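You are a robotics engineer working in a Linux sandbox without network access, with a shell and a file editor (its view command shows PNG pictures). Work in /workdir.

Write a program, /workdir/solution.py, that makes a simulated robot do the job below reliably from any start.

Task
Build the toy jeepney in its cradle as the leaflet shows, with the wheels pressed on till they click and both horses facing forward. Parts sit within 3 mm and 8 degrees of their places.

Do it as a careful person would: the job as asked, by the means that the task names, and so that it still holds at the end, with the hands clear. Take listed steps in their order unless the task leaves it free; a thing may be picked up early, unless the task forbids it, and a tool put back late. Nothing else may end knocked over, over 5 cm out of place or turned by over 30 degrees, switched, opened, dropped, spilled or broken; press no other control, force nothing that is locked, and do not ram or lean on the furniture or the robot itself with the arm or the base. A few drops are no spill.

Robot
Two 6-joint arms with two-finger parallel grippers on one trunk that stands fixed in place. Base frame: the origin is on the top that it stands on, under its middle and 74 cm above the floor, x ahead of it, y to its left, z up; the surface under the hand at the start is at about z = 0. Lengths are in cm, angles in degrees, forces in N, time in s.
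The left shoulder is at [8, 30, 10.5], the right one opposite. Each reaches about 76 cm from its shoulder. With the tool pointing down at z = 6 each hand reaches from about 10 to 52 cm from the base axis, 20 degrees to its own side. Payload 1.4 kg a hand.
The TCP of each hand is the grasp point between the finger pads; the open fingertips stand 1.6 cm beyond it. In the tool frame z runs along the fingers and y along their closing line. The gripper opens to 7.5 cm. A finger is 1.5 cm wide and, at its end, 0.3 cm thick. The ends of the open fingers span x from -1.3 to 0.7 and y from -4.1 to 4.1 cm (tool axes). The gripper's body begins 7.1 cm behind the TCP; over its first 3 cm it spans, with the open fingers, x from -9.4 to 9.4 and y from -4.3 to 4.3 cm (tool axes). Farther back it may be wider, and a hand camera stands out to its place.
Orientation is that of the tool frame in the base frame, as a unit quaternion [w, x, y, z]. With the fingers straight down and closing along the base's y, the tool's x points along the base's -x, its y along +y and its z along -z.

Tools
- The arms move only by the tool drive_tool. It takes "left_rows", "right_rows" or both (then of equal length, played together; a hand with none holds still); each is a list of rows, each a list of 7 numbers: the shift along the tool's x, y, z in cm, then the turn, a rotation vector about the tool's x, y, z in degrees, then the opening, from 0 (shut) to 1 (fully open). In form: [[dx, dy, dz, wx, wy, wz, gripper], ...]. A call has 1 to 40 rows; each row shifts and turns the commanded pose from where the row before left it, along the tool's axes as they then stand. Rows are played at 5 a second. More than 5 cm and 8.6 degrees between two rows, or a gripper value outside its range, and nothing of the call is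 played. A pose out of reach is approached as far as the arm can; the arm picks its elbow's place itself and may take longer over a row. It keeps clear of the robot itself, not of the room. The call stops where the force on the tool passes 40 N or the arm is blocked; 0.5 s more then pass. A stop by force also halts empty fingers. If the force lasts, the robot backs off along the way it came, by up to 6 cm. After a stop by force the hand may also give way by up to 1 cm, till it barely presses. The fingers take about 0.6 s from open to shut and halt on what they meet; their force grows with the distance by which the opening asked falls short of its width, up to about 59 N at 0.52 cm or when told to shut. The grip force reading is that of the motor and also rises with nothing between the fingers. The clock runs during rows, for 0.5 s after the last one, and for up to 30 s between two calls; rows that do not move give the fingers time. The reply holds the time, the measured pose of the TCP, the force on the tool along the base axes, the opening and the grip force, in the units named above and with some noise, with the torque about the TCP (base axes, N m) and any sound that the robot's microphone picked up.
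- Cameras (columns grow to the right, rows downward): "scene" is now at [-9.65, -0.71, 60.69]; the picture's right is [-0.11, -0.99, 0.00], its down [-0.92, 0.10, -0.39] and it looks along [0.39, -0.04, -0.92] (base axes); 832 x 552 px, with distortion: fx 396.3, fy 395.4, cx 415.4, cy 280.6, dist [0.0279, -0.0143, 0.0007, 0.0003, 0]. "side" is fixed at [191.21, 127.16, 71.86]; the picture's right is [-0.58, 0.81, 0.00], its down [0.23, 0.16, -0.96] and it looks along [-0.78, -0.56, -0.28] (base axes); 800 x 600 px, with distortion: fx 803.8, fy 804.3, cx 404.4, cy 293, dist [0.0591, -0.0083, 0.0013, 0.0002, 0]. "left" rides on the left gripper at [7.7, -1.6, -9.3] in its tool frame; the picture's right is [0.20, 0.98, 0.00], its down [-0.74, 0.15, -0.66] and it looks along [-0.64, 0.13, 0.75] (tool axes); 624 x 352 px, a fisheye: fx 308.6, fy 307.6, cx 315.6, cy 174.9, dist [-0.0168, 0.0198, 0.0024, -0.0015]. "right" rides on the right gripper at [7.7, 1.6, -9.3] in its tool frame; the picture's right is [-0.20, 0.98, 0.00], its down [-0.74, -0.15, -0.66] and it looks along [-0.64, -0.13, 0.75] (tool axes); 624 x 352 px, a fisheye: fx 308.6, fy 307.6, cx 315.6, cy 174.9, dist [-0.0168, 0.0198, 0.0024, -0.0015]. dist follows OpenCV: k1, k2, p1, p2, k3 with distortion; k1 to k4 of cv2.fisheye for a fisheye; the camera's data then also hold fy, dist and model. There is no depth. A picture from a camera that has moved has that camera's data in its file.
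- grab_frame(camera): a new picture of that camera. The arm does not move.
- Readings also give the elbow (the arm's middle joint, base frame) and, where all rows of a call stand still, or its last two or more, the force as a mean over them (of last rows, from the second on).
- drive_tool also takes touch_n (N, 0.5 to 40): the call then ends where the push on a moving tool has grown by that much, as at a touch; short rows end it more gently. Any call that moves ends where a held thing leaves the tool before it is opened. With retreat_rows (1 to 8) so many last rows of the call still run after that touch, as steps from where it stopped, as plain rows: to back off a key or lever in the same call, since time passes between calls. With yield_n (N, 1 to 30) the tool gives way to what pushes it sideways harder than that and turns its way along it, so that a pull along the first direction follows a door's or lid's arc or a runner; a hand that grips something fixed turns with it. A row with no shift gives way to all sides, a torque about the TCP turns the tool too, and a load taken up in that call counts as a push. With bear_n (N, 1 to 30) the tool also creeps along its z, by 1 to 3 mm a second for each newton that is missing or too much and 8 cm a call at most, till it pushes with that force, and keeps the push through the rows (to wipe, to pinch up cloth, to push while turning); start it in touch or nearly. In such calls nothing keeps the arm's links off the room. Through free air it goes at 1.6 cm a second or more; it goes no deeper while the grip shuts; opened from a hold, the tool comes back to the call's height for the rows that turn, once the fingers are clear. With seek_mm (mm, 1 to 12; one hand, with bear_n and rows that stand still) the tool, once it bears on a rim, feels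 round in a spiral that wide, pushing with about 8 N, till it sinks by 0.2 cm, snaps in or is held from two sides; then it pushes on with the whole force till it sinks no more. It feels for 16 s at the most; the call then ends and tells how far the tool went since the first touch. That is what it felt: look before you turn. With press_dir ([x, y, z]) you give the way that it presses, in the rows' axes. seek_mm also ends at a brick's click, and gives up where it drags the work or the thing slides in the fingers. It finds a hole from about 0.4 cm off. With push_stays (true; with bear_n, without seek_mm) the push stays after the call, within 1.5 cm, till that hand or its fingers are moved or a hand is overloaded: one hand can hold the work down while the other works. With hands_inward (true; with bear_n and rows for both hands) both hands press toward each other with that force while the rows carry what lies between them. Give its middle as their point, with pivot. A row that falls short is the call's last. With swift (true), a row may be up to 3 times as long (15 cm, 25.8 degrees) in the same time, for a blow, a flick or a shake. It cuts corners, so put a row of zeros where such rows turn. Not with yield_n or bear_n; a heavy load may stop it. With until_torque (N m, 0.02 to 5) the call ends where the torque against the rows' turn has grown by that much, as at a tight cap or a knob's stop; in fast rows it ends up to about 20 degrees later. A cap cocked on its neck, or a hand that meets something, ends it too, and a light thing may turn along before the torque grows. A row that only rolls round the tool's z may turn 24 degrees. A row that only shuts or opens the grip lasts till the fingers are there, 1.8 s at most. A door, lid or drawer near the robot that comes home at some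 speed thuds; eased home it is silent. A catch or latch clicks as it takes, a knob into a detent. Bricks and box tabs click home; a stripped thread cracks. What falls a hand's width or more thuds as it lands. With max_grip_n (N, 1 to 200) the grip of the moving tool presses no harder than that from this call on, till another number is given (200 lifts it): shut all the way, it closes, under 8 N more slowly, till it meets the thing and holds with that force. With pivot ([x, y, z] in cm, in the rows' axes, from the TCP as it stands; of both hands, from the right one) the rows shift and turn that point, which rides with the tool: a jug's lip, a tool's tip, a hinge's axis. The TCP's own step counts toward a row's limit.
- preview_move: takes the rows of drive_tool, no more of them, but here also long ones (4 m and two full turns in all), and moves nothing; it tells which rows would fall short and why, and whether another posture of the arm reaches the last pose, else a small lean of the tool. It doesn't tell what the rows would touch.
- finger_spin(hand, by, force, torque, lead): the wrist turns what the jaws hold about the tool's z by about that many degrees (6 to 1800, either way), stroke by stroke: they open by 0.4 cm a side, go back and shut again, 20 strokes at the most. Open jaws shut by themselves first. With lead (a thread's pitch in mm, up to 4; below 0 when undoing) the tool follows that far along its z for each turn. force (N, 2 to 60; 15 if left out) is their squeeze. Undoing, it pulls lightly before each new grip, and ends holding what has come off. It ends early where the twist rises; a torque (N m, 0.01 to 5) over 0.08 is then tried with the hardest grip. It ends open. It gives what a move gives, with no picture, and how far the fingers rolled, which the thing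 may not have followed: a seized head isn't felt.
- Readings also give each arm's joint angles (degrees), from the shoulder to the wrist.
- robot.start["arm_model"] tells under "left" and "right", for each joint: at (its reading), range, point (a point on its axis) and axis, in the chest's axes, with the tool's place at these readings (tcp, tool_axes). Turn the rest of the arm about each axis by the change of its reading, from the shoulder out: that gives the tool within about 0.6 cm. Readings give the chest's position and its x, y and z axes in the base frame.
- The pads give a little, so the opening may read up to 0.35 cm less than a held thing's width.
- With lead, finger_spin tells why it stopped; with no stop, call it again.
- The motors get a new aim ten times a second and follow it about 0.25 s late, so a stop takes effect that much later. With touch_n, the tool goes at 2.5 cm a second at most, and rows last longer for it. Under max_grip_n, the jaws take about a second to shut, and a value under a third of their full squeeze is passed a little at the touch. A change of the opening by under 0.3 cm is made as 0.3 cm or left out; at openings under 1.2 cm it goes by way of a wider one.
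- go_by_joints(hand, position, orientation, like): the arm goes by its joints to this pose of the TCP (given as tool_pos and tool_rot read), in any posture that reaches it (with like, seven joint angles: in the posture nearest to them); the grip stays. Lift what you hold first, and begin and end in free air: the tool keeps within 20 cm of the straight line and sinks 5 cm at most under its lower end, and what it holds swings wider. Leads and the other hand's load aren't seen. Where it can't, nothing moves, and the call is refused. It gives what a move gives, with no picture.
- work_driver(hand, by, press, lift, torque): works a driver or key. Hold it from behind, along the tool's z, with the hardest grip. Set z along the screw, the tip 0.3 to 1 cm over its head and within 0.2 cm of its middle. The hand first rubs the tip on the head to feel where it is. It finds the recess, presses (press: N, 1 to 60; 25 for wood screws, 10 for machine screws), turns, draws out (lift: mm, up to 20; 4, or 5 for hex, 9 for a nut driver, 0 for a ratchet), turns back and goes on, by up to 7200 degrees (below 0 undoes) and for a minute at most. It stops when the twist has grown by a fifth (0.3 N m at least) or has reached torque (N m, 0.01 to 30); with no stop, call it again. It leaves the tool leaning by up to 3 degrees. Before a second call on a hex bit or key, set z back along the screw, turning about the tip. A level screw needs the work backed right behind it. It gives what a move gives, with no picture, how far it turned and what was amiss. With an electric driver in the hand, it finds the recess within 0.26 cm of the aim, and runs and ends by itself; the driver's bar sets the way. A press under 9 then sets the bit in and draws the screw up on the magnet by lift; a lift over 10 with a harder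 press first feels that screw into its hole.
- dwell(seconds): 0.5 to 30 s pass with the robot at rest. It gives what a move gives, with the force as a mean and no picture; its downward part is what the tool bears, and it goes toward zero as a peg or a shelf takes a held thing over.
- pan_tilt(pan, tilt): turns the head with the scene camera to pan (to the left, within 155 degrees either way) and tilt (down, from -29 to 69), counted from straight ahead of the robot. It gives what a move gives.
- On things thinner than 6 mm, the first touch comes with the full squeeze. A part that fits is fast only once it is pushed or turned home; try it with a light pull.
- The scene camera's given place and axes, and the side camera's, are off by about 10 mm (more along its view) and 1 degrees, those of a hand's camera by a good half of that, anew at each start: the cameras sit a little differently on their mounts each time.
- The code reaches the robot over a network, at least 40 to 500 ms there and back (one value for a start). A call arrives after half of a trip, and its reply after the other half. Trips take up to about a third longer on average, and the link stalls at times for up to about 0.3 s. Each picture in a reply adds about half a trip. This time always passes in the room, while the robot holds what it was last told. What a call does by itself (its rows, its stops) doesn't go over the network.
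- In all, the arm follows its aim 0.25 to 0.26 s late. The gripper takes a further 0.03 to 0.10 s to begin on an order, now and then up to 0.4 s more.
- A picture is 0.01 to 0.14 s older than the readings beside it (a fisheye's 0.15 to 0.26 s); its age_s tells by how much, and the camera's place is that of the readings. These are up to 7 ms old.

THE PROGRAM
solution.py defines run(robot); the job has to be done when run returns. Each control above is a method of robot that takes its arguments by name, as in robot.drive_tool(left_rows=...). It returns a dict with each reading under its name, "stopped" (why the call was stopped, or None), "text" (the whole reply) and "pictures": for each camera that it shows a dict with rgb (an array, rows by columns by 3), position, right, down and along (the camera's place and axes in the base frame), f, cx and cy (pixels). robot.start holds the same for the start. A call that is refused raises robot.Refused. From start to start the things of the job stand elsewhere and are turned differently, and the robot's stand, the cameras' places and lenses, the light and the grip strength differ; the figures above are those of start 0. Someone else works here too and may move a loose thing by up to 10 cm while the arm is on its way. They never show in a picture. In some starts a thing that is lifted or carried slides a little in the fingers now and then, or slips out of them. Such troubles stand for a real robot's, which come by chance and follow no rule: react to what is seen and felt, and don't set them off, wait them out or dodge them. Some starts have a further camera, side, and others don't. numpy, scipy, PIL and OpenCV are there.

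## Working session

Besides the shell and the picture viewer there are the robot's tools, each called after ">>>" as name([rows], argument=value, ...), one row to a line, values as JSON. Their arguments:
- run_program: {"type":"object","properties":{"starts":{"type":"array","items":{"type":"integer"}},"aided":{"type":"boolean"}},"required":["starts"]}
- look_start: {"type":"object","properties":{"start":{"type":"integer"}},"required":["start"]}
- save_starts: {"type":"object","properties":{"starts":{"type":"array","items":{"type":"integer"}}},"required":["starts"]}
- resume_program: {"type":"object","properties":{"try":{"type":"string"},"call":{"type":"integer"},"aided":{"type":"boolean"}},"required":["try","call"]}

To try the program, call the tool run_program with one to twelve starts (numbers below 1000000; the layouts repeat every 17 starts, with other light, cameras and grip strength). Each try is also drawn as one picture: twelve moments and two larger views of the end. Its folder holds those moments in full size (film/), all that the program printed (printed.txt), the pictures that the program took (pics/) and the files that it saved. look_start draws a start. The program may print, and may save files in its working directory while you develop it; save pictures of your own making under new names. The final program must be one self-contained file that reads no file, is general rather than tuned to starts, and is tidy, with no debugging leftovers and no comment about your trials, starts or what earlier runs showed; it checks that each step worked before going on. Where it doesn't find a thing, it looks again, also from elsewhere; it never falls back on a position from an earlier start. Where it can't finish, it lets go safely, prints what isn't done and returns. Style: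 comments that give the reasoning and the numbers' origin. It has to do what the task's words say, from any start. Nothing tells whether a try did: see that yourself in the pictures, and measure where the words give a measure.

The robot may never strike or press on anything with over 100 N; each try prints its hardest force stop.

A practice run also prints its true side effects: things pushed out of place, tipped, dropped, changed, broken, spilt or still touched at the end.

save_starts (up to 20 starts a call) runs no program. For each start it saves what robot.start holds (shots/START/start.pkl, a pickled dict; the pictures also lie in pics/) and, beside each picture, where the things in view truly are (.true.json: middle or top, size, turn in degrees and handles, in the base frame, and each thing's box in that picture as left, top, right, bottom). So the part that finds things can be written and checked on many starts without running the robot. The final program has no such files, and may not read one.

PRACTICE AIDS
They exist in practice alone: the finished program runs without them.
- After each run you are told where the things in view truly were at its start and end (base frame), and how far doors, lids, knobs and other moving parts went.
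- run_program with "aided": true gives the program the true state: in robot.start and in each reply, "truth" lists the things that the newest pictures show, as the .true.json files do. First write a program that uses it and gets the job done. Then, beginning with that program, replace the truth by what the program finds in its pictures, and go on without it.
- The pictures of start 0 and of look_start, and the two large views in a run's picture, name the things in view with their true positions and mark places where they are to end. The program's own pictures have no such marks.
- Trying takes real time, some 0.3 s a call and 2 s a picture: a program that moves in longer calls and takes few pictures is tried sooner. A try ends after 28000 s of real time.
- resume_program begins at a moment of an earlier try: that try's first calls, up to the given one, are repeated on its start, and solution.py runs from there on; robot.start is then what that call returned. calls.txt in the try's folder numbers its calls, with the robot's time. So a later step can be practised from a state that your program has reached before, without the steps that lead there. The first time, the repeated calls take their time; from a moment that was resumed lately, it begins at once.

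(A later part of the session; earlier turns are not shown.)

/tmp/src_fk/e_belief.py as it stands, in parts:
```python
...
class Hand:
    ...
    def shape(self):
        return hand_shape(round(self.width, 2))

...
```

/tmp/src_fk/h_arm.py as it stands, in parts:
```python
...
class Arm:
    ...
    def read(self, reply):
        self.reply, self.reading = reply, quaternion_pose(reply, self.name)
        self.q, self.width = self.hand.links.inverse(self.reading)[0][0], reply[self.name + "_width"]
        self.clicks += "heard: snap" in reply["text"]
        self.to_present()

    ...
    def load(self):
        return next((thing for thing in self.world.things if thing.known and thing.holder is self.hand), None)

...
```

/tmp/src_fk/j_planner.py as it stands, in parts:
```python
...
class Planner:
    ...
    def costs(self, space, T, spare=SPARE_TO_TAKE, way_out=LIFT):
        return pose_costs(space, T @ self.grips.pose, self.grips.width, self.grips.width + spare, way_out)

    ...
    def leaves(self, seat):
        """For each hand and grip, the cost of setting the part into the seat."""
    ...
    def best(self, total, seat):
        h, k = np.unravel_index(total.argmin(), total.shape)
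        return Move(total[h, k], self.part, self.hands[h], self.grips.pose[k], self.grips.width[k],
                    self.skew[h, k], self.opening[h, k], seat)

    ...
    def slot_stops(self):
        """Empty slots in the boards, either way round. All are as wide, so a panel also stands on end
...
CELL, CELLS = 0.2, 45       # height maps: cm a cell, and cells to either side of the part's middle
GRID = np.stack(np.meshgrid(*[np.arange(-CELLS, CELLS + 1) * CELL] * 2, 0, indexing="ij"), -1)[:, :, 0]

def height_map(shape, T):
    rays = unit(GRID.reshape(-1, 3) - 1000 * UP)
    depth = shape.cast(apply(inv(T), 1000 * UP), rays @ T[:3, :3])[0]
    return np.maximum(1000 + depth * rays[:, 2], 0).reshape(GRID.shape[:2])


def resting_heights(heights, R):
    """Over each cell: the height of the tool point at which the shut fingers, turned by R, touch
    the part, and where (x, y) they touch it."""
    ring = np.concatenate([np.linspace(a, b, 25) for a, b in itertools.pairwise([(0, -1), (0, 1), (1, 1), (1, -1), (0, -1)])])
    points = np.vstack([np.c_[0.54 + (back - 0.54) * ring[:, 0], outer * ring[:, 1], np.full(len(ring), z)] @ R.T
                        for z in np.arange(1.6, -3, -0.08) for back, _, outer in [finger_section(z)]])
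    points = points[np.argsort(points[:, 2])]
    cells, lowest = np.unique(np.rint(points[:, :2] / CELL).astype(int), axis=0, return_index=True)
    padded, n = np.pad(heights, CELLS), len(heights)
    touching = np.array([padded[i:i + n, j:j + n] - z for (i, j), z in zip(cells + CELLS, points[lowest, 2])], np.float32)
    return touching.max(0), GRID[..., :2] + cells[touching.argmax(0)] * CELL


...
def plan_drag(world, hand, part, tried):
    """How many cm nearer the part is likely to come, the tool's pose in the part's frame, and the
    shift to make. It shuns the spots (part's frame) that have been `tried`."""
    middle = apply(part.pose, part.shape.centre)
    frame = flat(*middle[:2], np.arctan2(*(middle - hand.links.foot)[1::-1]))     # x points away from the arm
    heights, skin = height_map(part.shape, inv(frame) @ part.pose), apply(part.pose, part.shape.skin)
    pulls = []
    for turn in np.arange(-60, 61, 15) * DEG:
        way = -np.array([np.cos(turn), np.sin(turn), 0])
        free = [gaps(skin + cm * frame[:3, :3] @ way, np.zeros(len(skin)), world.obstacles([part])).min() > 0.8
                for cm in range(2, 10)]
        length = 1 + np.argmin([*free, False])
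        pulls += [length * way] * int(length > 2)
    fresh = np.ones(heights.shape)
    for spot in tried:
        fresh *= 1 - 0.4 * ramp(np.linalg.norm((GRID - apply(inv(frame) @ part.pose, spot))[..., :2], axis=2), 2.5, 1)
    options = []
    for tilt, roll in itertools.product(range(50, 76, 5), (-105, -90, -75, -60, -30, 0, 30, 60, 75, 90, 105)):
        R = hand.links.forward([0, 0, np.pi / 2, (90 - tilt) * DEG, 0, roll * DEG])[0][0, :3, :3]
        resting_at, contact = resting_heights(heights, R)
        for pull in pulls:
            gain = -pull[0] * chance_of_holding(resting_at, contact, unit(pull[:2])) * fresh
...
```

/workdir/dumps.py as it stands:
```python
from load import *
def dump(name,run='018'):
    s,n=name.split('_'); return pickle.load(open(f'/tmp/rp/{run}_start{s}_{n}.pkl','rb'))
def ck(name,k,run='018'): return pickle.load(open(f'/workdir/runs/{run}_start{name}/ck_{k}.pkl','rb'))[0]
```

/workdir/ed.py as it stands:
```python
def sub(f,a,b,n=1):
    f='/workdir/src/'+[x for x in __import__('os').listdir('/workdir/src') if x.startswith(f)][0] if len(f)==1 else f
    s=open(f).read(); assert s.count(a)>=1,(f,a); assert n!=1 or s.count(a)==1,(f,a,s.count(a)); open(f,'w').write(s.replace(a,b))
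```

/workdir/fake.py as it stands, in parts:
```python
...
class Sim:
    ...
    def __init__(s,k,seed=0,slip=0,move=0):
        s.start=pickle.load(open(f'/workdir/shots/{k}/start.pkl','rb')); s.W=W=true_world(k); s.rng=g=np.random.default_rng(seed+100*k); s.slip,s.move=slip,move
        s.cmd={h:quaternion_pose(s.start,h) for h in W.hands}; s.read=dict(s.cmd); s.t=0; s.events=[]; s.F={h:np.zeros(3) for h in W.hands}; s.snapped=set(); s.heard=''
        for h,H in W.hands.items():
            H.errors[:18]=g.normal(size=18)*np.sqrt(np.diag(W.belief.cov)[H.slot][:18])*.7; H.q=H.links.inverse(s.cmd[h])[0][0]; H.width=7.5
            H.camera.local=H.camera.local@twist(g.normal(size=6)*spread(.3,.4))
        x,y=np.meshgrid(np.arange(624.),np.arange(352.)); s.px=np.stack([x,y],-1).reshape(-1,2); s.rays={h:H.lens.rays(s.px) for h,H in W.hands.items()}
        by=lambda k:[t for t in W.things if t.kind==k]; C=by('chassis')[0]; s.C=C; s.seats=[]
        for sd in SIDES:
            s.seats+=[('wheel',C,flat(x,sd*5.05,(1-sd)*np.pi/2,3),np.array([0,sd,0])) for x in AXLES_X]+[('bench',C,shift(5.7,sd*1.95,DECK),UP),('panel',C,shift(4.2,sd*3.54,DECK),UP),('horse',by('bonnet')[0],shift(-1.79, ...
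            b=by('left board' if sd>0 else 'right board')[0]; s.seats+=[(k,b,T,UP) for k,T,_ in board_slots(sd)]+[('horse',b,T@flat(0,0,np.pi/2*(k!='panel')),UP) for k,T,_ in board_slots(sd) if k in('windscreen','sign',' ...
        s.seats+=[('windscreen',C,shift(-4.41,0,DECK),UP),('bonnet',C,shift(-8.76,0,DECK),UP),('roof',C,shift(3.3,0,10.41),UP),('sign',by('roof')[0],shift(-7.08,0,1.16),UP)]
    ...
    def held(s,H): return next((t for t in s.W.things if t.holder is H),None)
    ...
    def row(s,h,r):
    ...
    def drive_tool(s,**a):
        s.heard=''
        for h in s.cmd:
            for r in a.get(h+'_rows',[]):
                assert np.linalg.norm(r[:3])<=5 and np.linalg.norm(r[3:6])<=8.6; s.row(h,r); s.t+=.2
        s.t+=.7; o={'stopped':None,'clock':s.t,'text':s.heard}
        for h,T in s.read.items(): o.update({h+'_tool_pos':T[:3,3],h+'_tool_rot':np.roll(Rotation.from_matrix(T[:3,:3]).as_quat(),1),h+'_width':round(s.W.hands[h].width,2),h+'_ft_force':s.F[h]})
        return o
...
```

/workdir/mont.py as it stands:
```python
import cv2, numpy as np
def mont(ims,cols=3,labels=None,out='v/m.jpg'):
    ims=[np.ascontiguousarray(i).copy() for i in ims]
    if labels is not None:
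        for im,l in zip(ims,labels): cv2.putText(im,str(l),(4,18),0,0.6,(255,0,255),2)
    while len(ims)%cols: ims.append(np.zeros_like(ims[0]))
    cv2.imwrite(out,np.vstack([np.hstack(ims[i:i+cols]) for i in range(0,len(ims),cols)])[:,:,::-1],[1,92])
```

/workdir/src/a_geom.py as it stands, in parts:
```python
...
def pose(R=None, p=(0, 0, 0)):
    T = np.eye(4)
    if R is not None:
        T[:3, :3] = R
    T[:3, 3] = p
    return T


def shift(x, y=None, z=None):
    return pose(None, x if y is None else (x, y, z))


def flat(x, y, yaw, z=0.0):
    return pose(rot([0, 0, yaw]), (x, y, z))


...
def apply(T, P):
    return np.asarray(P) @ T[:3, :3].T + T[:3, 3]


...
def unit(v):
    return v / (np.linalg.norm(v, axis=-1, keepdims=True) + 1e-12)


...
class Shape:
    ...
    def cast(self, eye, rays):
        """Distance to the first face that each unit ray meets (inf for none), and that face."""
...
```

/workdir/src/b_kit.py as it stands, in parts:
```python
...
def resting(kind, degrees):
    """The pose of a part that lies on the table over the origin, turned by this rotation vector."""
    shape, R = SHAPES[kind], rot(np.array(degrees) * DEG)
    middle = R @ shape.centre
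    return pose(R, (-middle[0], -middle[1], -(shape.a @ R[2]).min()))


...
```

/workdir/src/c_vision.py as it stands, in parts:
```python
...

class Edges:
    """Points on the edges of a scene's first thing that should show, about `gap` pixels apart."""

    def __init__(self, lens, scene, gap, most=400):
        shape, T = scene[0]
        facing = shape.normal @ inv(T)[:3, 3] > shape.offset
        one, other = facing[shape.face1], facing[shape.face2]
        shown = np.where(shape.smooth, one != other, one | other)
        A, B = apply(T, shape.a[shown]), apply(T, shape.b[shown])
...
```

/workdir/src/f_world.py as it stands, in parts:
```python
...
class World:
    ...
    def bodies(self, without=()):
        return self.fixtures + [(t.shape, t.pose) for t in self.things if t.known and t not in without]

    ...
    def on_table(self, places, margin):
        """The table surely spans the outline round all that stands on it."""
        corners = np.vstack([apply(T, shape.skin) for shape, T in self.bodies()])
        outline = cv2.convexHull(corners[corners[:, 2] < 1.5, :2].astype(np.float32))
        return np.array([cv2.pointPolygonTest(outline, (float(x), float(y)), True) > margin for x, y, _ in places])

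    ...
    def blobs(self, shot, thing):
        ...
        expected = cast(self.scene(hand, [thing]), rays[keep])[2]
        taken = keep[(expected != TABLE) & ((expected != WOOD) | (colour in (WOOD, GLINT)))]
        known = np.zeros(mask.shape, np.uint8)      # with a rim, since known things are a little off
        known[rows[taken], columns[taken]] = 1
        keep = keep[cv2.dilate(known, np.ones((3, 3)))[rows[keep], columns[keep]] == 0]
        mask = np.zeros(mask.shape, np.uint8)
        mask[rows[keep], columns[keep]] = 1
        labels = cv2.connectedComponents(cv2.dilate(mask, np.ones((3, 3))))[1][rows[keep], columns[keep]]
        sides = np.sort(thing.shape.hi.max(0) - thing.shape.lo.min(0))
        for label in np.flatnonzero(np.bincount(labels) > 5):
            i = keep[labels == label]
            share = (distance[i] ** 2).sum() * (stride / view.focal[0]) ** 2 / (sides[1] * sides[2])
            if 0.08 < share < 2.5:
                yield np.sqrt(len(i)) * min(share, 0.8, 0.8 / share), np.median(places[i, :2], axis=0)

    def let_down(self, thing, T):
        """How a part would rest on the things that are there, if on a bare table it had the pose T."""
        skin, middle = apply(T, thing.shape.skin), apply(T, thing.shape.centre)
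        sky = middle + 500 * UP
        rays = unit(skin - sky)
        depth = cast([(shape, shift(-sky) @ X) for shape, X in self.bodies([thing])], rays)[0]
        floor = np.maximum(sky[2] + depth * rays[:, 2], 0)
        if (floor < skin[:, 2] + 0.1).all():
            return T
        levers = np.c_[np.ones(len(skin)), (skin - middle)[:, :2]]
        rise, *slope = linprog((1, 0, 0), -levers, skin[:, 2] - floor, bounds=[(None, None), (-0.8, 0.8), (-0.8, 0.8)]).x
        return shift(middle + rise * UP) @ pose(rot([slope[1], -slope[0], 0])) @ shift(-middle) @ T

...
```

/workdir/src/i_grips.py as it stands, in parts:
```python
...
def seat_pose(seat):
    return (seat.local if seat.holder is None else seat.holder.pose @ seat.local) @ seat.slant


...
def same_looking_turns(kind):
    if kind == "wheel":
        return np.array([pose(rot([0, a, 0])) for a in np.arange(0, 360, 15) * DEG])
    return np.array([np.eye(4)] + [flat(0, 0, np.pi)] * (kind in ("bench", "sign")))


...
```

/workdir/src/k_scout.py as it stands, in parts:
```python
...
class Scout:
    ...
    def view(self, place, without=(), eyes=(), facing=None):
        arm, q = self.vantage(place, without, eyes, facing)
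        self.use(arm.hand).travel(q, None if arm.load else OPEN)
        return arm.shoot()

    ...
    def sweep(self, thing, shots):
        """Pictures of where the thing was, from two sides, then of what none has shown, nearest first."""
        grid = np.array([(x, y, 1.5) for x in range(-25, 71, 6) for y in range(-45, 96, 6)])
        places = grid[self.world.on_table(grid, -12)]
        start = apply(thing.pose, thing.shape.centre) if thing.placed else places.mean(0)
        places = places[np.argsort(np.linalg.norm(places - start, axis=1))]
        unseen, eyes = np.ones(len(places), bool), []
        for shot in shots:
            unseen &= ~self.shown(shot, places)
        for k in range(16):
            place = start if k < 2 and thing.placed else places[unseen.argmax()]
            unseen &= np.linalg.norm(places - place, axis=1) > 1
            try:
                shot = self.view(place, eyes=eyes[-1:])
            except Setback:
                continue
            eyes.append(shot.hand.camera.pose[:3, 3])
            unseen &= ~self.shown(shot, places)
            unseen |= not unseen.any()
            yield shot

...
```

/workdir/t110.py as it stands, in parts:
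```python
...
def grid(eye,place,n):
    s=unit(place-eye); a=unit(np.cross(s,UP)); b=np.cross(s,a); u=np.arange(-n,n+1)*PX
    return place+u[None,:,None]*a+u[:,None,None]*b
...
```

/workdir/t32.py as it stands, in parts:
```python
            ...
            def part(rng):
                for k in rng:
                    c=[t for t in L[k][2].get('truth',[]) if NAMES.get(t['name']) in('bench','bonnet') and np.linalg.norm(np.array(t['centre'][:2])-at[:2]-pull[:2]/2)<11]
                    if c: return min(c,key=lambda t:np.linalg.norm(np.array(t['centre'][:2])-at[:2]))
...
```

```bash
cd /workdir && export OMP_NUM_THREADS=1 OPENBLAS_NUM_THREADS=1; python - <<'E'
from ed import sub
sub('f','''        sides = np.sort(thing.shape.hi.max(0) - thing.shape.lo.min(0))
''','''        area = np.sort(thing.shape.hi.max(0) - thing.shape.lo.min(0))[1:].prod()
        area /= 6 if thing.kind == "panel" else 1       # little more than its rail is yellow
''')
sub('f','''(stride / view.focal[0]) ** 2 / (sides[1] * sides[2])''','''(stride / view.focal[0]) ** 2 / area''')
sub('k','''                shot = self.view(place, eyes=eyes[-1:])''','''                shot = self.view(place + RANDOM.normal(0, (2, 2, 0)), eyes=eyes[-1:])    # no two searches alike''')
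E
(FORCE="windscreen 1" python fake.py 1 "steps=[6]" > /tmp/fk1.txt 2>&1 &);  FORCE="panel 1" python fake.py 7 "steps=[8]"; sleep 5; cat /tmp/fk1.txt; for k in 7 1; do grep -v " rows " /tmp/fk/$k/log.txt | grep -A200 "SIM forced" | grep "fit\|MOVE\|SETB\|SIM" | head -14 | cut -c1-170; done
```

```text
8 panel Defeat('the panel was not found')
7 MISSING wheel,wheel,bench,panel,horse,wheel,wheel,bench,panel,horse,windscreen,bonnet,roof,sign 45s robot 321s rss 345MB 64:forced panel (90, 0, 0)
   SIM forced panel (90, 0, 0)
  38   67.0   0.3m    SETBACK a part slipped out of the fingers
  72  149.3   0.5m    SETBACK the panel was not found
  77  164.4   0.5m   fit panel 35 -15 -92 0.34/1.5
 106  223.9   0.6m    SETBACK the panel was not found
 142  320.3   0.8m    SETBACK the panel was not found
   SIM forced windscreen (0, 90, 0)
  34   49.8   0.3m    SETBACK a part slipped out of the fingers
  40   66.5   0.3m   fit windscreen 44 49 70 0.91/9.4
  42   71.3   0.5m MOVE windscreen left cost 27.1 grip -1.67 0.00 2.95 | 0.0 80.0 0.0 skew 0 0 0 to table
  63  104.2   0.8m MOVE windscreen left cost 28.1 grip -1.70 0.00 3.10 | 0.0 90.0 0.0 skew 0 0 0 to table
```

```bash
cd /workdir && export OMP_NUM_THREADS=1 OPENBLAS_NUM_THREADS=1; cat > t114.py <<'E'
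from dumps import *
import pickle
f=open('/tmp/fk/7/rec.pkl','rb'); L=[]
while True:
    try: L.append(pickle.load(f))
    except EOFError: break
ims=[];ls=[]
for n in range(39,62):
    if L[n][0]=='grab_frame': ims.append(list(L[n][2]['pictures'].values())[0]['rgb']); ls.append(str(n))
print([(t['name'],np.round(t['centre'])) for t in L[41][2]['truth'] if 'panel' in t['name']])
mont(ims[:6],2,ls[:6])
E
python t114.py; cat /tmp/fk1.txt
```

```text
1 MISSING wheel,wheel,bench,panel,horse,wheel,wheel,bench,panel,horse,bonnet,roof,sign 105s robot 268s rss 335MB 48:forced windscreen (0, 90, 0)Traceback (most recent call last):
  File "/workdir/t114.py", line 10, in <module>
    print([(t['name'],np.round(t['centre'])) for t in L[41][2]['truth'] if 'panel' in t['name']])
                                                      ~~~~~~~~^^^^^^^^^
KeyError: 'truth'
```

View /workdir/v/m.jpg

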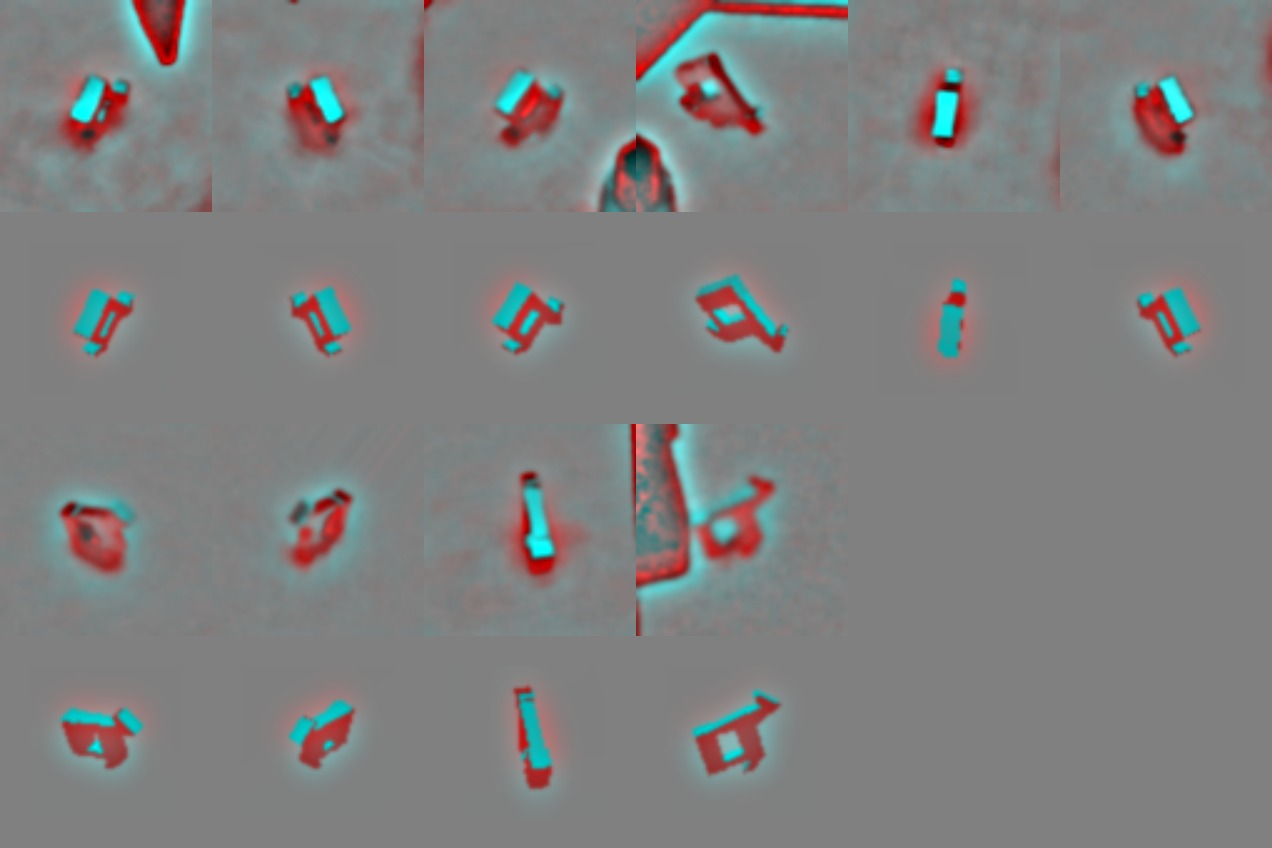

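```bash
cd /workdir && export OMP_NUM_THREADS=1 OPENBLAS_NUM_THREADS=1; sed -i "s/L\[41\]\[2\]/L[int(ls[0])][2]/" t114.py; python t114.py
```

```text
[('side panel', array([28., 53.,  4.])), ('side panel', array([ 25., -15.,   0.]))]
```

View /workdir/v/m.jpg

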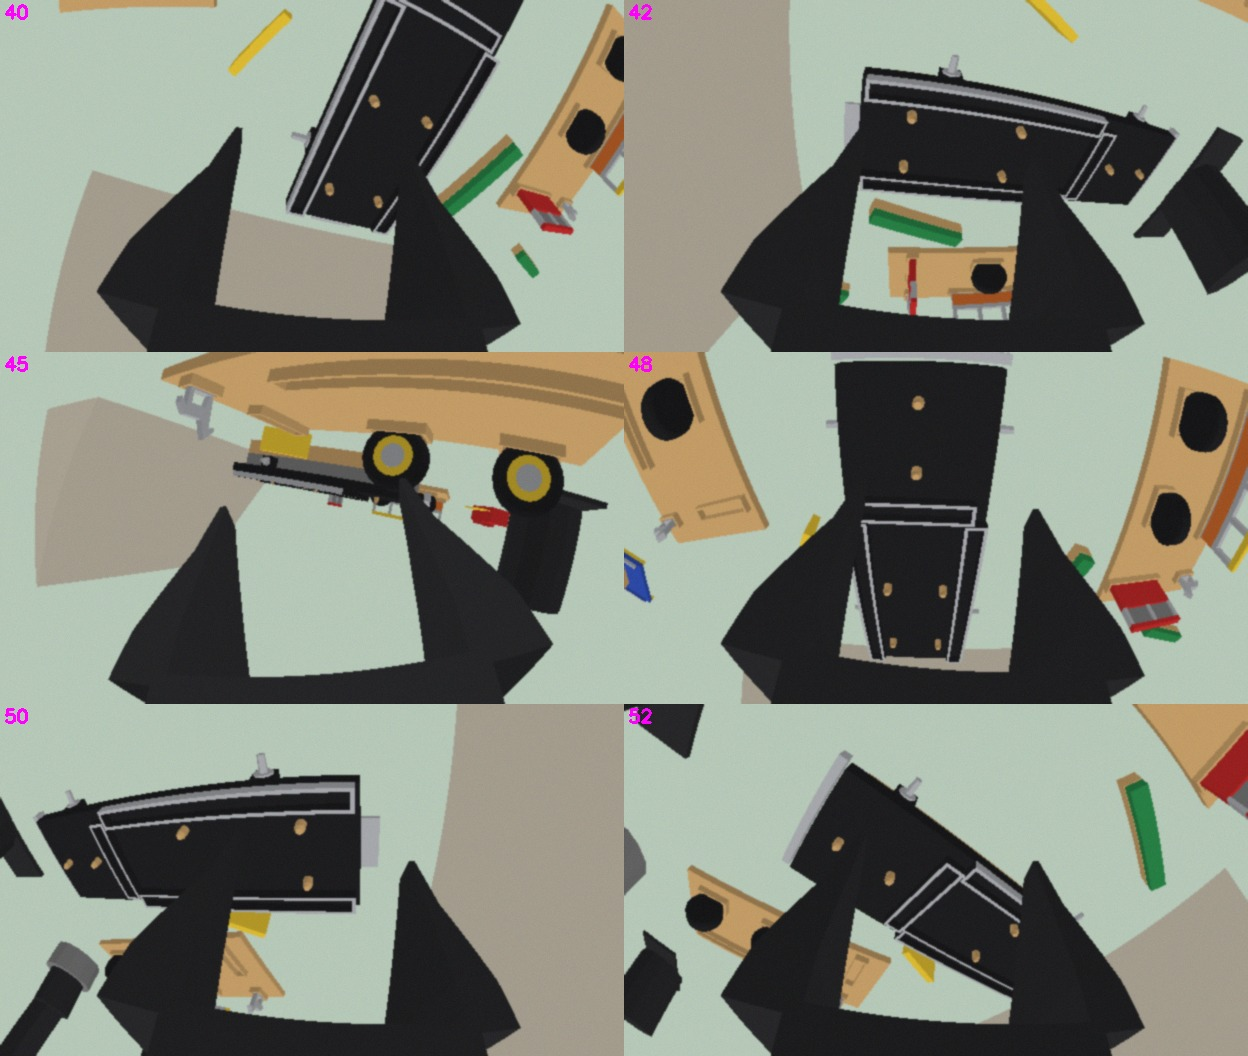

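```bash
cd /workdir && export OMP_NUM_THREADS=1 OPENBLAS_NUM_THREADS=1; python - <<'E'
from ed import sub
sub('f','''        sky = middle + 500 * UP
        rays = unit(skin - sky)
        depth = cast([(shape, shift(-sky) @ X) for shape, X in self.bodies([thing])], rays)[0]
        floor = np.maximum(sky[2] + depth * rays[:, 2], 0)
        if''','''        floor = heights(self.bodies([thing]), skin)
        if''')
sub('c','''class Edges:''','''def heights(bodies, places):
    """How high the bodies stand at these places, as seen from far above."""
    sky = places.mean(0) + 900 * UP
    rays = unit(places - sky)
    return np.maximum(sky[2] + cast([(shape, shift(-sky) @ T) for shape, T in bodies], rays)[0] * rays[:, 2], 0)


class Edges:''')
s=open('src/j_planner.py').read()
a=s.index('def height_map'); b=s.index('def resting_heights')
s=s[:a]+s[b:]
s=s.replace('def resting_heights(heights, R):','def resting_heights(relief, R):').replace('np.pad(heights, CELLS), len(heights)','np.pad(relief, CELLS), len(relief)')
s=s.replace('''    heights, skin = height_map(part.shape, inv(frame) @ part.pose), apply(part.pose, part.shape.skin)
    pulls = []''','''    relief = heights([(part.shape, inv(frame) @ part.pose)], GRID.reshape(-1, 3)).reshape(GRID.shape[:2])
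    skin, pulls = apply(part.pose, part.shape.skin), []''').replace('np.ones(heights.shape)','np.ones(relief.shape)').replace('resting_heights(heights, R)','resting_heights(relief, R)')
open('src/j_planner.py','w').write(s)
sub('k','''        places = grid[self.world.on_table(grid, -12)]
        start = apply(thing.pose, thing.shape.centre) if thing.placed else places.mean(0)
''','''        places = grid[self.world.on_table(grid, -12)]
        start = apply(thing.pose, thing.shape.centre) if thing.placed else places.mean(0)
        # What has fallen lies on top of what is there, but not on the robot or the leaflet.
        start[2] = max(start[2], min(heights(self.world.bodies(), start[None])[0], 12))
        places[:, 2] += heights(self.world.bodies(), places)
        places = places[heights(self.world.fixtures + [(t.shape, t.pose) for t in [self.leaflet] if t.known], places) < 1]
''')
sub('fake.py','''s.row(h,r); s.t+=.2
''','''p=s.held(s.W.hands[h]); s.row(h,r); s.t+=.2
                if p and p.holder is None and s.W.hands[h].width==0: s.stop='left the tool'; break
''')
sub('fake.py',"s.heard=''\n        for h in s.cmd","s.heard=''; s.stop=None\n        for h in s.cmd")
sub('fake.py',"o={'stopped':None,","o={'stopped':s.stop,")
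sub('fake.py',"s.stop='left the tool'; break","s.stop='left the tool'; s.cmd[h]=s.read[h]; break")
E
grep -n "heights" src/j_planner.py; (python fake.py 5 "steps=[7]" > /tmp/fk1.txt 2>&1 &);  FORCE="panel 1" python fake.py 7 "steps=[8]"; sleep 5; cat /tmp/fk1.txt; for k in 7 ; do grep -v " rows " /tmp/fk/$k/log.txt | grep -A200 "SIM forced" | grep "fit\|MOVE\|SETB\|SIM" | head -14 | cut -c1-170; done; grep "drag" /tmp/fk/5/log.txt | cut -c1-150
```

```text
200:def resting_heights(relief, R):
231:    relief = heights([(part.shape, inv(frame) @ part.pose)], GRID.reshape(-1, 3)).reshape(GRID.shape[:2])
245:        resting_at, contact = resting_heights(relief, R)
8 panel Defeat('there is no way to bring the panel to its place')
7 MISSING wheel,wheel,bench,panel,horse,wheel,wheel,bench,panel,horse,windscreen,bonnet,roof,sign 192s robot 79s rss 347MB 64:forced panel (90, 0, 0)
5 MISSING wheel,wheel,bench,panel,horse,wheel,wheel,bench,panel,horse,windscreen,roof,sign 108s robot 273s rss 349MB 97:HIT bonnet -0.8 | 201:HIT bonnet -0.3
   SIM forced panel (90, 0, 0)
  38   65.2   0.4m    SETBACK a part slipped out of the fingers
  40   66.9   0.4m   fit panel 22 -15 82 0.90/18.0
  40   66.9   1.3m    SETBACK there is no way to bring the panel to its place
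  42   69.7   1.4m   fit panel 22 -15 82 0.90/18.9
  44   74.1   2.3m    SETBACK there is no way to bring the panel to its place
  46   78.3   2.3m   fit panel 22 -15 82 0.90/18.8
  46   78.3   3.2m    SETBACK there is no way to bring the panel to its place
  41   85.1   0.5m    drag 4.42 78.03 50.93 4.71 -8.11 3.91 0.00 -2.91 3.01 4.71 -0.99 -2.23 1.69
  56  120.1   0.7m    drag 3.94 76.60 53.87 4.83 -1.67 -8.84 0.00 0.00 1.61 4.83 -0.36 -2.31 1.36
 100  191.1   1.5m    drag 7.64 77.35 47.38 4.94 -7.94 -4.23 0.00 -0.48 -1.75 4.94 -0.50 -2.33 1.23
```

```bash
cd /workdir && export OMP_NUM_THREADS=1 OPENBLAS_NUM_THREADS=1; (FORCE="panel 1" python fake.py 1 "steps=[6,8]" > /tmp/fk1.txt 2>&1;  FORCE="panel 1" python fake.py 4 "steps=[6,9]" >> /tmp/fk1.txt 2>&1 ) &  FORCE="panel 1" python fake.py 7 "steps=[6,8]"; FORCE="panel 1" python fake.py 10 "steps=[6,9]"; wait; cat /tmp/fk1.txt; for k in 7 1 4 10; do echo; grep -v " rows " /tmp/fk/$k/log.txt | grep -A300 "SIM forced" | grep "fit\|MOVE\|SETB\|SIM" | head -9 | cut -c1-150; done
```

```text
8 panel Defeat('there is no way to bring the panel to its place')
7 MISSING wheel,wheel,bench,panel,horse,wheel,wheel,bench,panel,horse,bonnet,roof,sign 193s robot 104s rss 344MB 87:forced panel (90, 0, 0)
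9 panel Defeat('there is no way to bring the panel to its place')
10 MISSING wheel,wheel,bench,panel,horse,wheel,wheel,bench,panel,horse,bonnet,roof,sign 189s robot 91s rss 329MB 69:forced panel (90, 0, 0)
1 MISSING wheel,wheel,bench,horse,wheel,wheel,bench,panel,horse,bonnet,roof,sign 67s robot 146s rss 335MB 71:forced panel (90, 0, 0) | 102:LET FALL panel (0, 0, 0)
9 panel Defeat('there is no way to bring the panel to its place')
4 MISSING wheel,wheel,bench,panel,horse,wheel,wheel,bench,panel,horse,bonnet,roof,sign 180s robot 108s rss 336MB 67:forced panel (90, 0, 0)

   SIM forced panel (90, 0, 0)
  52   87.4   0.5m    SETBACK a part slipped out of the fingers
  54   89.1   0.5m   fit panel 14 15 10 0.85/14.8
  56   92.3   0.6m   fit panel 18 16 10 0.90/19.8
  56   92.3   1.5m    SETBACK there is no way to bring the panel to its place
  58   94.5   1.6m   fit panel 18 16 10 0.91/21.2
  60   99.1   2.5m    SETBACK there is no way to bring the panel to its place
  62  103.3   2.6m   fit panel 18 16 10 0.91/20.2
  62  103.3   3.2m    SETBACK there is no way to bring the panel to its place

   SIM forced panel (90, 0, 0)
  51   71.9   0.5m    SETBACK a part slipped out of the fingers
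  53   73.8   0.5m   fit panel 28 0 -170 0.90/18.2
  53   73.8   0.8m MOVE panel left cost 30.0 grip 4.86 1.63 3.08 | -29.6 -110.4 110.4 skew 0 0 0 to left board
   SIM LET FALL panel (0, 0, 0)
  75  111.8   0.9m    SETBACK the panel does not sit right
  77  115.4   1.0m   fit panel 35 43 -3 0.68/10.2
  79  120.6   1.0m MOVE panel left cost 0.6 grip -3.85 0.00 5.87 | 0.0 170.0 0.0 skew 0 0 0 to chassis

   SIM forced panel (90, 0, 0)
  50   68.2   0.5m    SETBACK a part slipped out of the fingers
  56   82.7   0.5m   fit panel 52 87 12 0.80/8.8
  69  104.0   0.7m   fit panel 44 82 13 0.85/13.6
  69  104.0   1.4m    SETBACK there is no way to bring the panel to its place
  71  105.8   1.5m   fit panel 44 82 13 0.84/14.4
  71  105.8   2.1m    SETBACK there is no way to bring the panel to its place
  73  107.8   2.1m   fit panel 44 82 13 0.87/16.7
  73  107.8   3.0m    SETBACK there is no way to bring the panel to its place

   SIM forced panel (90, 0, 0)
  50   69.4   0.5m    SETBACK a part slipped out of the fingers
  52   71.1   0.5m   fit panel 14 63 27 0.59/4.4
  54   73.7   1.5m    SETBACK there is no way to bring the panel to its place
  56   78.3   1.6m   fit panel 14 63 39 0.87/19.0
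  58   82.5   2.3m    SETBACK there is no way to bring the panel to its place
  60   86.3   2.4m   fit panel 14 63 39 0.88/19.4
  62   90.1   3.2m    SETBACK there is no way to bring the panel to its place
```

```bash
cd /workdir && export OMP_NUM_THREADS=1 OPENBLAS_NUM_THREADS=1; cat > t115.py <<'E'
from load import *
for k,step,xy,yaw in ((7,8,(18,16),10),(4,9,(44,82),13),(10,9,(14,63),39),(7,8,(22,-15),82)):
    B=pickle.load(open(f'/tmp/fk/{k}/ck_{step}.pkl','rb'))[0]; W=B.world; part=list(B.seats)[step]; part.put(None,flat(*xy,yaw*DEG)@resting('panel',(90,0,0)),IN_SLOT)
    P=Planner(W,part); t=time.time(); print(k,'takes',np.isfinite(P.take).sum(1),P.take.min(1),'of',P.take.shape, 'tilts',sorted(set(np.round(np.arccos(-(part.pose@P.grips.pose)[np.isfinite(P.take).any(0),2,2])/DEG))))
    leave=P.leaves(B.seats[part])
    for st,c in P.slot_stops():
        w=np.array([P.costs(sp,seat_pose(st)) for sp in P.spaces]); print('   ',st.holder.kind,seat_pose(st)[:3,3].round(),seat_pose(st)[2,:3].round(),'n',np.isfinite(w).sum(1),'take+down',(P.take+w).min(1),'up+leave',(w+leave).min(1),'edge grips: tilts',sorted(set(np.round(np.arccos(-(seat_pose(st)@P.grips.pose)[np.isfinite(w).any(0)&(P.grips.width>6),2,2])/DEG))))
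E
python t115.py
```

```text
7 takes [34 33] [3.49 3.49] of (2, 684) tilts [np.float64(0.0), np.float64(10.0), np.float64(20.0), np.float64(30.0), np.float64(40.0), np.float64(50.0)]
    left board [41. 51.  8.] [ 1. -0. -0.] n [63  0] take+down [inf inf] up+leave [inf inf] edge grips: tilts [np.float64(10.0), np.float64(20.0), np.float64(30.0), np.float64(40.0), np.float64(50.0), np.float64(60.0), np.float64(70.0)]
    left board [42. 45.  8.] [1. 0. 0.] n [55  0] take+down [inf inf] up+leave [inf inf] edge grips: tilts [np.float64(10.0), np.float64(20.0), np.float64(30.0), np.float64(40.0), np.float64(50.0), np.float64(60.0), np.float64(70.0)]
    left board [42. 45.  8.] [-1. -0.  0.] n [55  0] take+down [7.57  inf] up+leave [inf inf] edge grips: tilts [np.float64(10.0), np.float64(20.0), np.float64(30.0), np.float64(40.0), np.float64(50.0), np.float64(60.0), np.float64(70.0)]
    left board [41. 51.  8.] [-1.  0. -0.] n [63  0] take+down [inf inf] up+leave [4.42  inf] edge grips: tilts [np.float64(10.0), np.float64(20.0), np.float64(30.0), np.float64(40.0), np.float64(50.0), np.float64(60.0), np.float64(70.0)]
    right board [23. -1.  1.] [ 0. -0.  1.] n [74 39] take+down [inf inf] up+leave [0.12  inf] edge grips: tilts []
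    right board [23. -1.  1.] [-0.  0.  1.] n [74 39] take+down [inf inf] up+leave [0.12  inf] edge grips: tilts []
4 takes [2 0] [6.48  inf] of (2, 684) tilts [np.float64(40.0), np.float64(50.0)]
    left board [55. 47.  1.] [ 0. -0.  1.] n [40  0] take+down [inf inf] up+leave [2.49  inf] edge grips: tilts []
    left board [55. 47.  1.] [-0.  0.  1.] n [40  0] take+down [inf inf] up+leave [inf inf] edge grips: tilts []
    left board [62. 35.  8.] [ 1. -0.  0.] n [26  0] take+down [inf inf] up+leave [inf inf] edge grips: tilts [np.float64(40.0), np.float64(50.0), np.float64(60.0), np.float64(70.0)]
    left board [58. 30.  8.] [ 1.  0. -0.] n [23  0] take+down [inf inf] up+leave [inf inf] edge grips: tilts [np.float64(40.0), np.float64(50.0), np.float64(60.0), np.float64(70.0)]
    left board [58. 30.  8.] [-1. -0. -0.] n [23  0] take+down [inf inf] up+leave [inf inf] edge grips: tilts [np.float64(40.0), np.float64(50.0), np.float64(60.0), np.float64(70.0)]
    left board [62. 35.  8.] [-1.  0.  0.] n [26  0] take+down [inf inf] up+leave [inf inf] edge grips: tilts [np.float64(40.0), np.float64(50.0), np.float64(60.0), np.float64(70.0)]
10 takes [31  0] [3.49  inf] of (2, 684) tilts [np.float64(0.0), np.float64(10.0), np.float64(20.0), np.float64(30.0), np.float64(40.0), np.float64(50.0)]
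    left board [30. 58.  1.] [ 0. -0.  1.] n [58  0] take+down [inf inf] up+leave [0.12  inf] edge grips: tilts []
    left board [30. 58.  1.] [-0.  0.  1.] n [58  0] take+down [inf inf] up+leave [1.85  inf] edge grips: tilts []
    left board [43. 53.  8.] [ 1. -0.  0.] n [59  0] take+down [inf inf] up+leave [inf inf] edge grips: tilts [np.float64(10.0), np.float64(20.0), np.float64(30.0), np.float64(40.0), np.float64(50.0), np.float64(60.0), np.float64(70.0)]
    left board [43. 47.  8.] [ 1.  0. -0.] n [49  0] take+down [inf inf] up+leave [inf inf] edge grips: tilts [np.float64(10.0), np.float64(20.0), np.float64(30.0), np.float64(40.0), np.float64(50.0), np.float64(60.0), np.float64(70.0)]
    left board [43. 47.  8.] [-1. -0. -0.] n [49  0] take+down [7.88  inf] up+leave [inf inf] edge grips: tilts [np.float64(10.0), np.float64(20.0), np.float64(30.0), np.float64(40.0), np.float64(50.0), np.float64(60.0), np.float64(70.0)]
    left board [43. 53.  8.] [-1.  0.  0.] n [59  0] take+down [inf inf] up+leave [3.32  inf] edge grips: tilts [np.float64(10.0), np.float64(20.0), np.float64(30.0), np.float64(40.0), np.float64(50.0), np.float64(60.0), np.float64(70.0)]
7 takes [15 39] [3.73 3.49] of (2, 684) tilts [np.float64(0.0), np.float64(10.0), np.float64(20.0), np.float64(30.0), np.float64(40.0), np.float64(50.0)]
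    left board [41. 51.  8.] [ 1. -0. -0.] n [63  0] take+down [inf inf] up+leave [inf inf] edge grips: tilts [np.float64(10.0), np.float64(20.0), np.float64(30.0), np.float64(40.0), np.float64(50.0), np.float64(60.0), np.float64(70.0)]
    left board [42. 45.  8.] [1. 0. 0.] n [55  0] take+down [inf inf] up+leave [inf inf] edge grips: tilts [np.float64(10.0), np.float64(20.0), np.float64(30.0), np.float64(40.0), np.float64(50.0), np.float64(60.0), np.float64(70.0)]
    left board [42. 45.  8.] [-1. -0.  0.] n [55  0] take+down [inf inf] up+leave [inf inf] edge grips: tilts [np.float64(10.0), np.float64(20.0), np.float64(30.0), np.float64(40.0), np.float64(50.0), np.float64(60.0), np.float64(70.0)]
    left board [41. 51.  8.] [-1.  0. -0.] n [63  0] take+down [inf inf] up+leave [4.42  inf] edge grips: tilts [np.float64(10.0), np.float64(20.0), np.float64(30.0), np.float64(40.0), np.float64(50.0), np.float64(60.0), np.float64(70.0)]
    right board [23. -1.  1.] [ 0. -0.  1.] n [74 39] take+down [inf inf] up+leave [0.12  inf] edge grips: tilts []
    right board [23. -1.  1.] [-0.  0.  1.] n [74 39] take+down [inf inf] up+leave [0.12  inf] edge grips: tilts []
```

```bash
cd /workdir && export OMP_NUM_THREADS=1 OPENBLAS_NUM_THREADS=1; grep -n "same_looking_turns\|handled" src/*.py *.py | cut -c1-170; sed -n 47,56p src/e_belief.py
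```

```text
src/e_belief.py:53:        self.holder, self.local, self.lost, self.handled = None, None, False, False
src/e_belief.py:108:        self.holder, self.local, self.handled = hand, shift(PAD) @ twist(kept * off) @ shift(-PAD) @ inv(grip), True
src/i_grips.py:51:def same_looking_turns(kind):
src/i_grips.py:77:        turns = same_looking_turns(part.kind)
src/k_scout.py:99:        turns = TUMBLED.get(thing.kind, ()) if thing.handled or thing is not self.bonnet else ()
src/n_builder.py:169:        turns = same_looking_turns(part.kind)
src/n_builder.py:238:        home = max(seat.local @ same_looking_turns(part.kind), key=lambda X: np.sum(X[:3, :3] * T[:3, :3]))
e2.py:7:''','''        self.holder, self.local, self.lost, self.handled = None, None, False, False
e2.py:10:''','''        self.holder, self.local, self.handled = hand, shift(PAD) @ twist(kept * off) @ shift(-PAD) @ inv(grip), True
e2.py:14:        turns = TUMBLED.get(thing.kind, ()) if thing.handled or thing is not self.bonnet else ()
e3.py:126:        home = max(seat.local @ same_looking_turns(part.kind), key=lambda X: np.sum(X[:3, :3] * T[:3, :3]))
class Thing:
    """A body whose pose is reckoned in its holder's frame: table (None), hand or other thing."""

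    def __init__(self, belief, kind):
        self.belief, self.kind, self.shape = belief, kind, SHAPES.get(kind)
        self.slot = belief.enrol(self, 6)
        self.holder, self.local, self.lost, self.handled = None, None, False, False

    @property
    def chain(self):
```

```bash
cd /workdir && export OMP_NUM_THREADS=1 OPENBLAS_NUM_THREADS=1; python - <<'E'
from ed import sub
sub('e','''        self.holder, self.local, self.lost, self.handled = None, None, False, False
''','''        self.holder, self.local = None, None
        self.lost = self.handled = self.found_loose = False
''')
sub('f','''        thing.put(None, best.lying, ON_TABLE + best.propped * PROPPED)
''','''        thing.put(None, best.lying, ON_TABLE + best.propped * PROPPED)
        thing.found_loose = True
''')
sub('i','''def same_looking_turns(kind):
    if kind == "wheel":
        return np.array([pose(rot([0, a, 0])) for a in np.arange(0, 360, 15) * DEG])
    return np.array([np.eye(4)] + [flat(0, 0, np.pi)] * (kind in ("bench", "sign")))
''','''def same_looking_turns(part):
    """What comes from a board is kept the way round that it had there."""
    if part.kind == "wheel":
        return np.array([pose(rot([0, a, 0])) for a in np.arange(0, 360, 15) * DEG])
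    return np.array([np.eye(4)] + [HALF_TURN] * (part.kind in LOOK_ALIKE_TURNED and part.found_loose))
''')
sub('i','same_looking_turns(part.kind)','same_looking_turns(part)')
sub('n','same_looking_turns(part.kind)','same_looking_turns(part)',2)
sub('k','''HALF_TURN = flat(0, 0, np.pi)
''','')
sub('f','''LOOK_ALIKE_TURNED = ("bench", "sign", "panel", "windscreen")     # by half a turn about z
''','''HALF_TURN = flat(0, 0, np.pi)
LOOK_ALIKE_TURNED = ("bench", "sign", "panel", "windscreen")     # by that half turn
''')
sub('j','''        """Empty slots in the boards, either way round. All are as wide, so a panel also stands on end
        in a windscreen's, and a horse stands in any."""''','''        """Empty slots in the boards, either way round. All are as wide, so a horse stands in any, and
        a panel that has fallen flat can be stood on end in a long one, to be taken by its faces."""''')
sub('j','''                if (slot_kind, kind) == ("windscreen", "panel"):
                    ways = [flat(0, 0, np.pi / 2) @ resting(kind, (0, turn, 0)) for turn in (-90, 90)]
''','''                if kind == "panel" and self.part.tumbled and slot_kind in ("windscreen", "panel"):
                    starts = [flat(0, 0, np.pi / 2)] if slot_kind == "windscreen" else [shift(x, 0, 0) for x in (-4, 4)]
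                    ways += [start @ resting(kind, (0, turn, 0)) for start in starts for turn in (-90, 90)]
''')
E
(FORCE="panel 1" python fake.py 1 "steps=[6,8]" > /tmp/fk1.txt 2>&1;  FORCE="panel 1" python fake.py 4 "steps=[6,9]" >> /tmp/fk1.txt 2>&1 ) &  FORCE="panel 1" python fake.py 7 "steps=[6,8]"; FORCE="panel 1" python fake.py 10 "steps=[6,9]"; wait; cat /tmp/fk1.txt; for k in 7 1 4 10; do echo; grep -v " rows " /tmp/fk/$k/log.txt | grep -A300 "SIM forced" | grep "fit\|MOVE\|SETB\|SIM" | head -7 | cut -c1-150; done
```

```text
7 MISSING wheel,wheel,bench,panel,horse,wheel,wheel,bench,panel,horse,bonnet,roof,sign 161s robot 361s rss 347MB 87:forced panel (90, 0, 0) | 129:LET FALL panel (90, 0, 0) | 196:LET FALL panel (90, 0, 0) | 252:LET FALL panel (90, 0, 0) | 320:LET FALL panel (0, 0, 0)
10 MISSING wheel,wheel,bench,panel,horse,wheel,wheel,bench,panel,horse,bonnet,roof,sign 62s robot 153s rss 329MB 69:forced panel (90, 0, 0) | 104:LET FALL panel (0, 0, 0)
1 MISSING wheel,wheel,bench,panel,horse,wheel,wheel,bench,panel,horse,bonnet,roof,sign 75s robot 174s rss 333MB 71:forced panel (90, 0, 0) | 99:LET FALL panel (0, 0, 0)
9 panel Defeat('there is no way to bring the panel to its place')
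4 MISSING wheel,wheel,bench,panel,horse,wheel,wheel,bench,panel,horse,bonnet,roof,sign 177s robot 351s rss 334MB 67:forced panel (90, 0, 0) | 161:LET FALL panel (90, 0, 0) | 249:LET FALL panel (90, 0, 0)

   SIM forced panel (90, 0, 0)
  52   87.4   0.4m    SETBACK a part slipped out of the fingers
  54   89.1   0.5m   fit panel 14 15 10 0.85/14.8
  56   92.3   0.5m   fit panel 18 16 10 0.90/19.8
  56   92.3   0.9m MOVE panel right cost 20.2 grip -5.16 1.43 3.08 | -37.9 104.1 -104.1 skew 0 0 0 to right board
   SIM LET FALL panel (90, 0, 0)
  83  145.2   1.1m    SETBACK the panel does not sit right

   SIM forced panel (90, 0, 0)
  51   71.9   0.5m    SETBACK a part slipped out of the fingers
  53   73.8   0.5m   fit panel 28 0 -170 0.90/18.2
  53   73.8   1.0m MOVE panel left cost 16.9 grip 5.16 1.43 3.08 | 86.0 -31.3 -31.3 skew 0 0 0 to right board
   SIM LET FALL panel (0, 0, 0)
  76  118.1   1.1m    SETBACK the panel does not sit right
  79  127.4   1.1m   fit panel 33 4 23 0.90/6.7

   SIM forced panel (90, 0, 0)
  50   68.2   0.3m    SETBACK a part slipped out of the fingers
  56   82.7   0.3m   fit panel 52 87 12 0.80/8.8
  69  104.0   0.5m   fit panel 44 82 13 0.85/13.6
  69  104.0   0.6m MOVE panel left cost 34.0 grip -5.16 1.43 3.08 | -37.9 104.1 -104.1 skew 0 0 0 to table
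  90  132.3   0.9m MOVE panel left cost 21.9 grip -4.86 1.63 3.08 | 87.8 23.5 23.5 skew 0 0 0 to left board
   SIM LET FALL panel (90, 0, 0)

   SIM forced panel (90, 0, 0)
  50   69.4   0.5m    SETBACK a part slipped out of the fingers
  52   71.1   0.5m   fit panel 14 63 27 0.59/4.4
  54   73.7   0.7m MOVE panel left cost 26.6 grip -4.71 1.68 3.08 | 89.0 15.7 15.7 skew -3 -0 9 to left board
   SIM LET FALL panel (0, 0, 0)
  77  113.6   0.9m    SETBACK the panel does not sit right
  79  118.0   0.9m   fit panel 30 64 163 0.86/14.8
```

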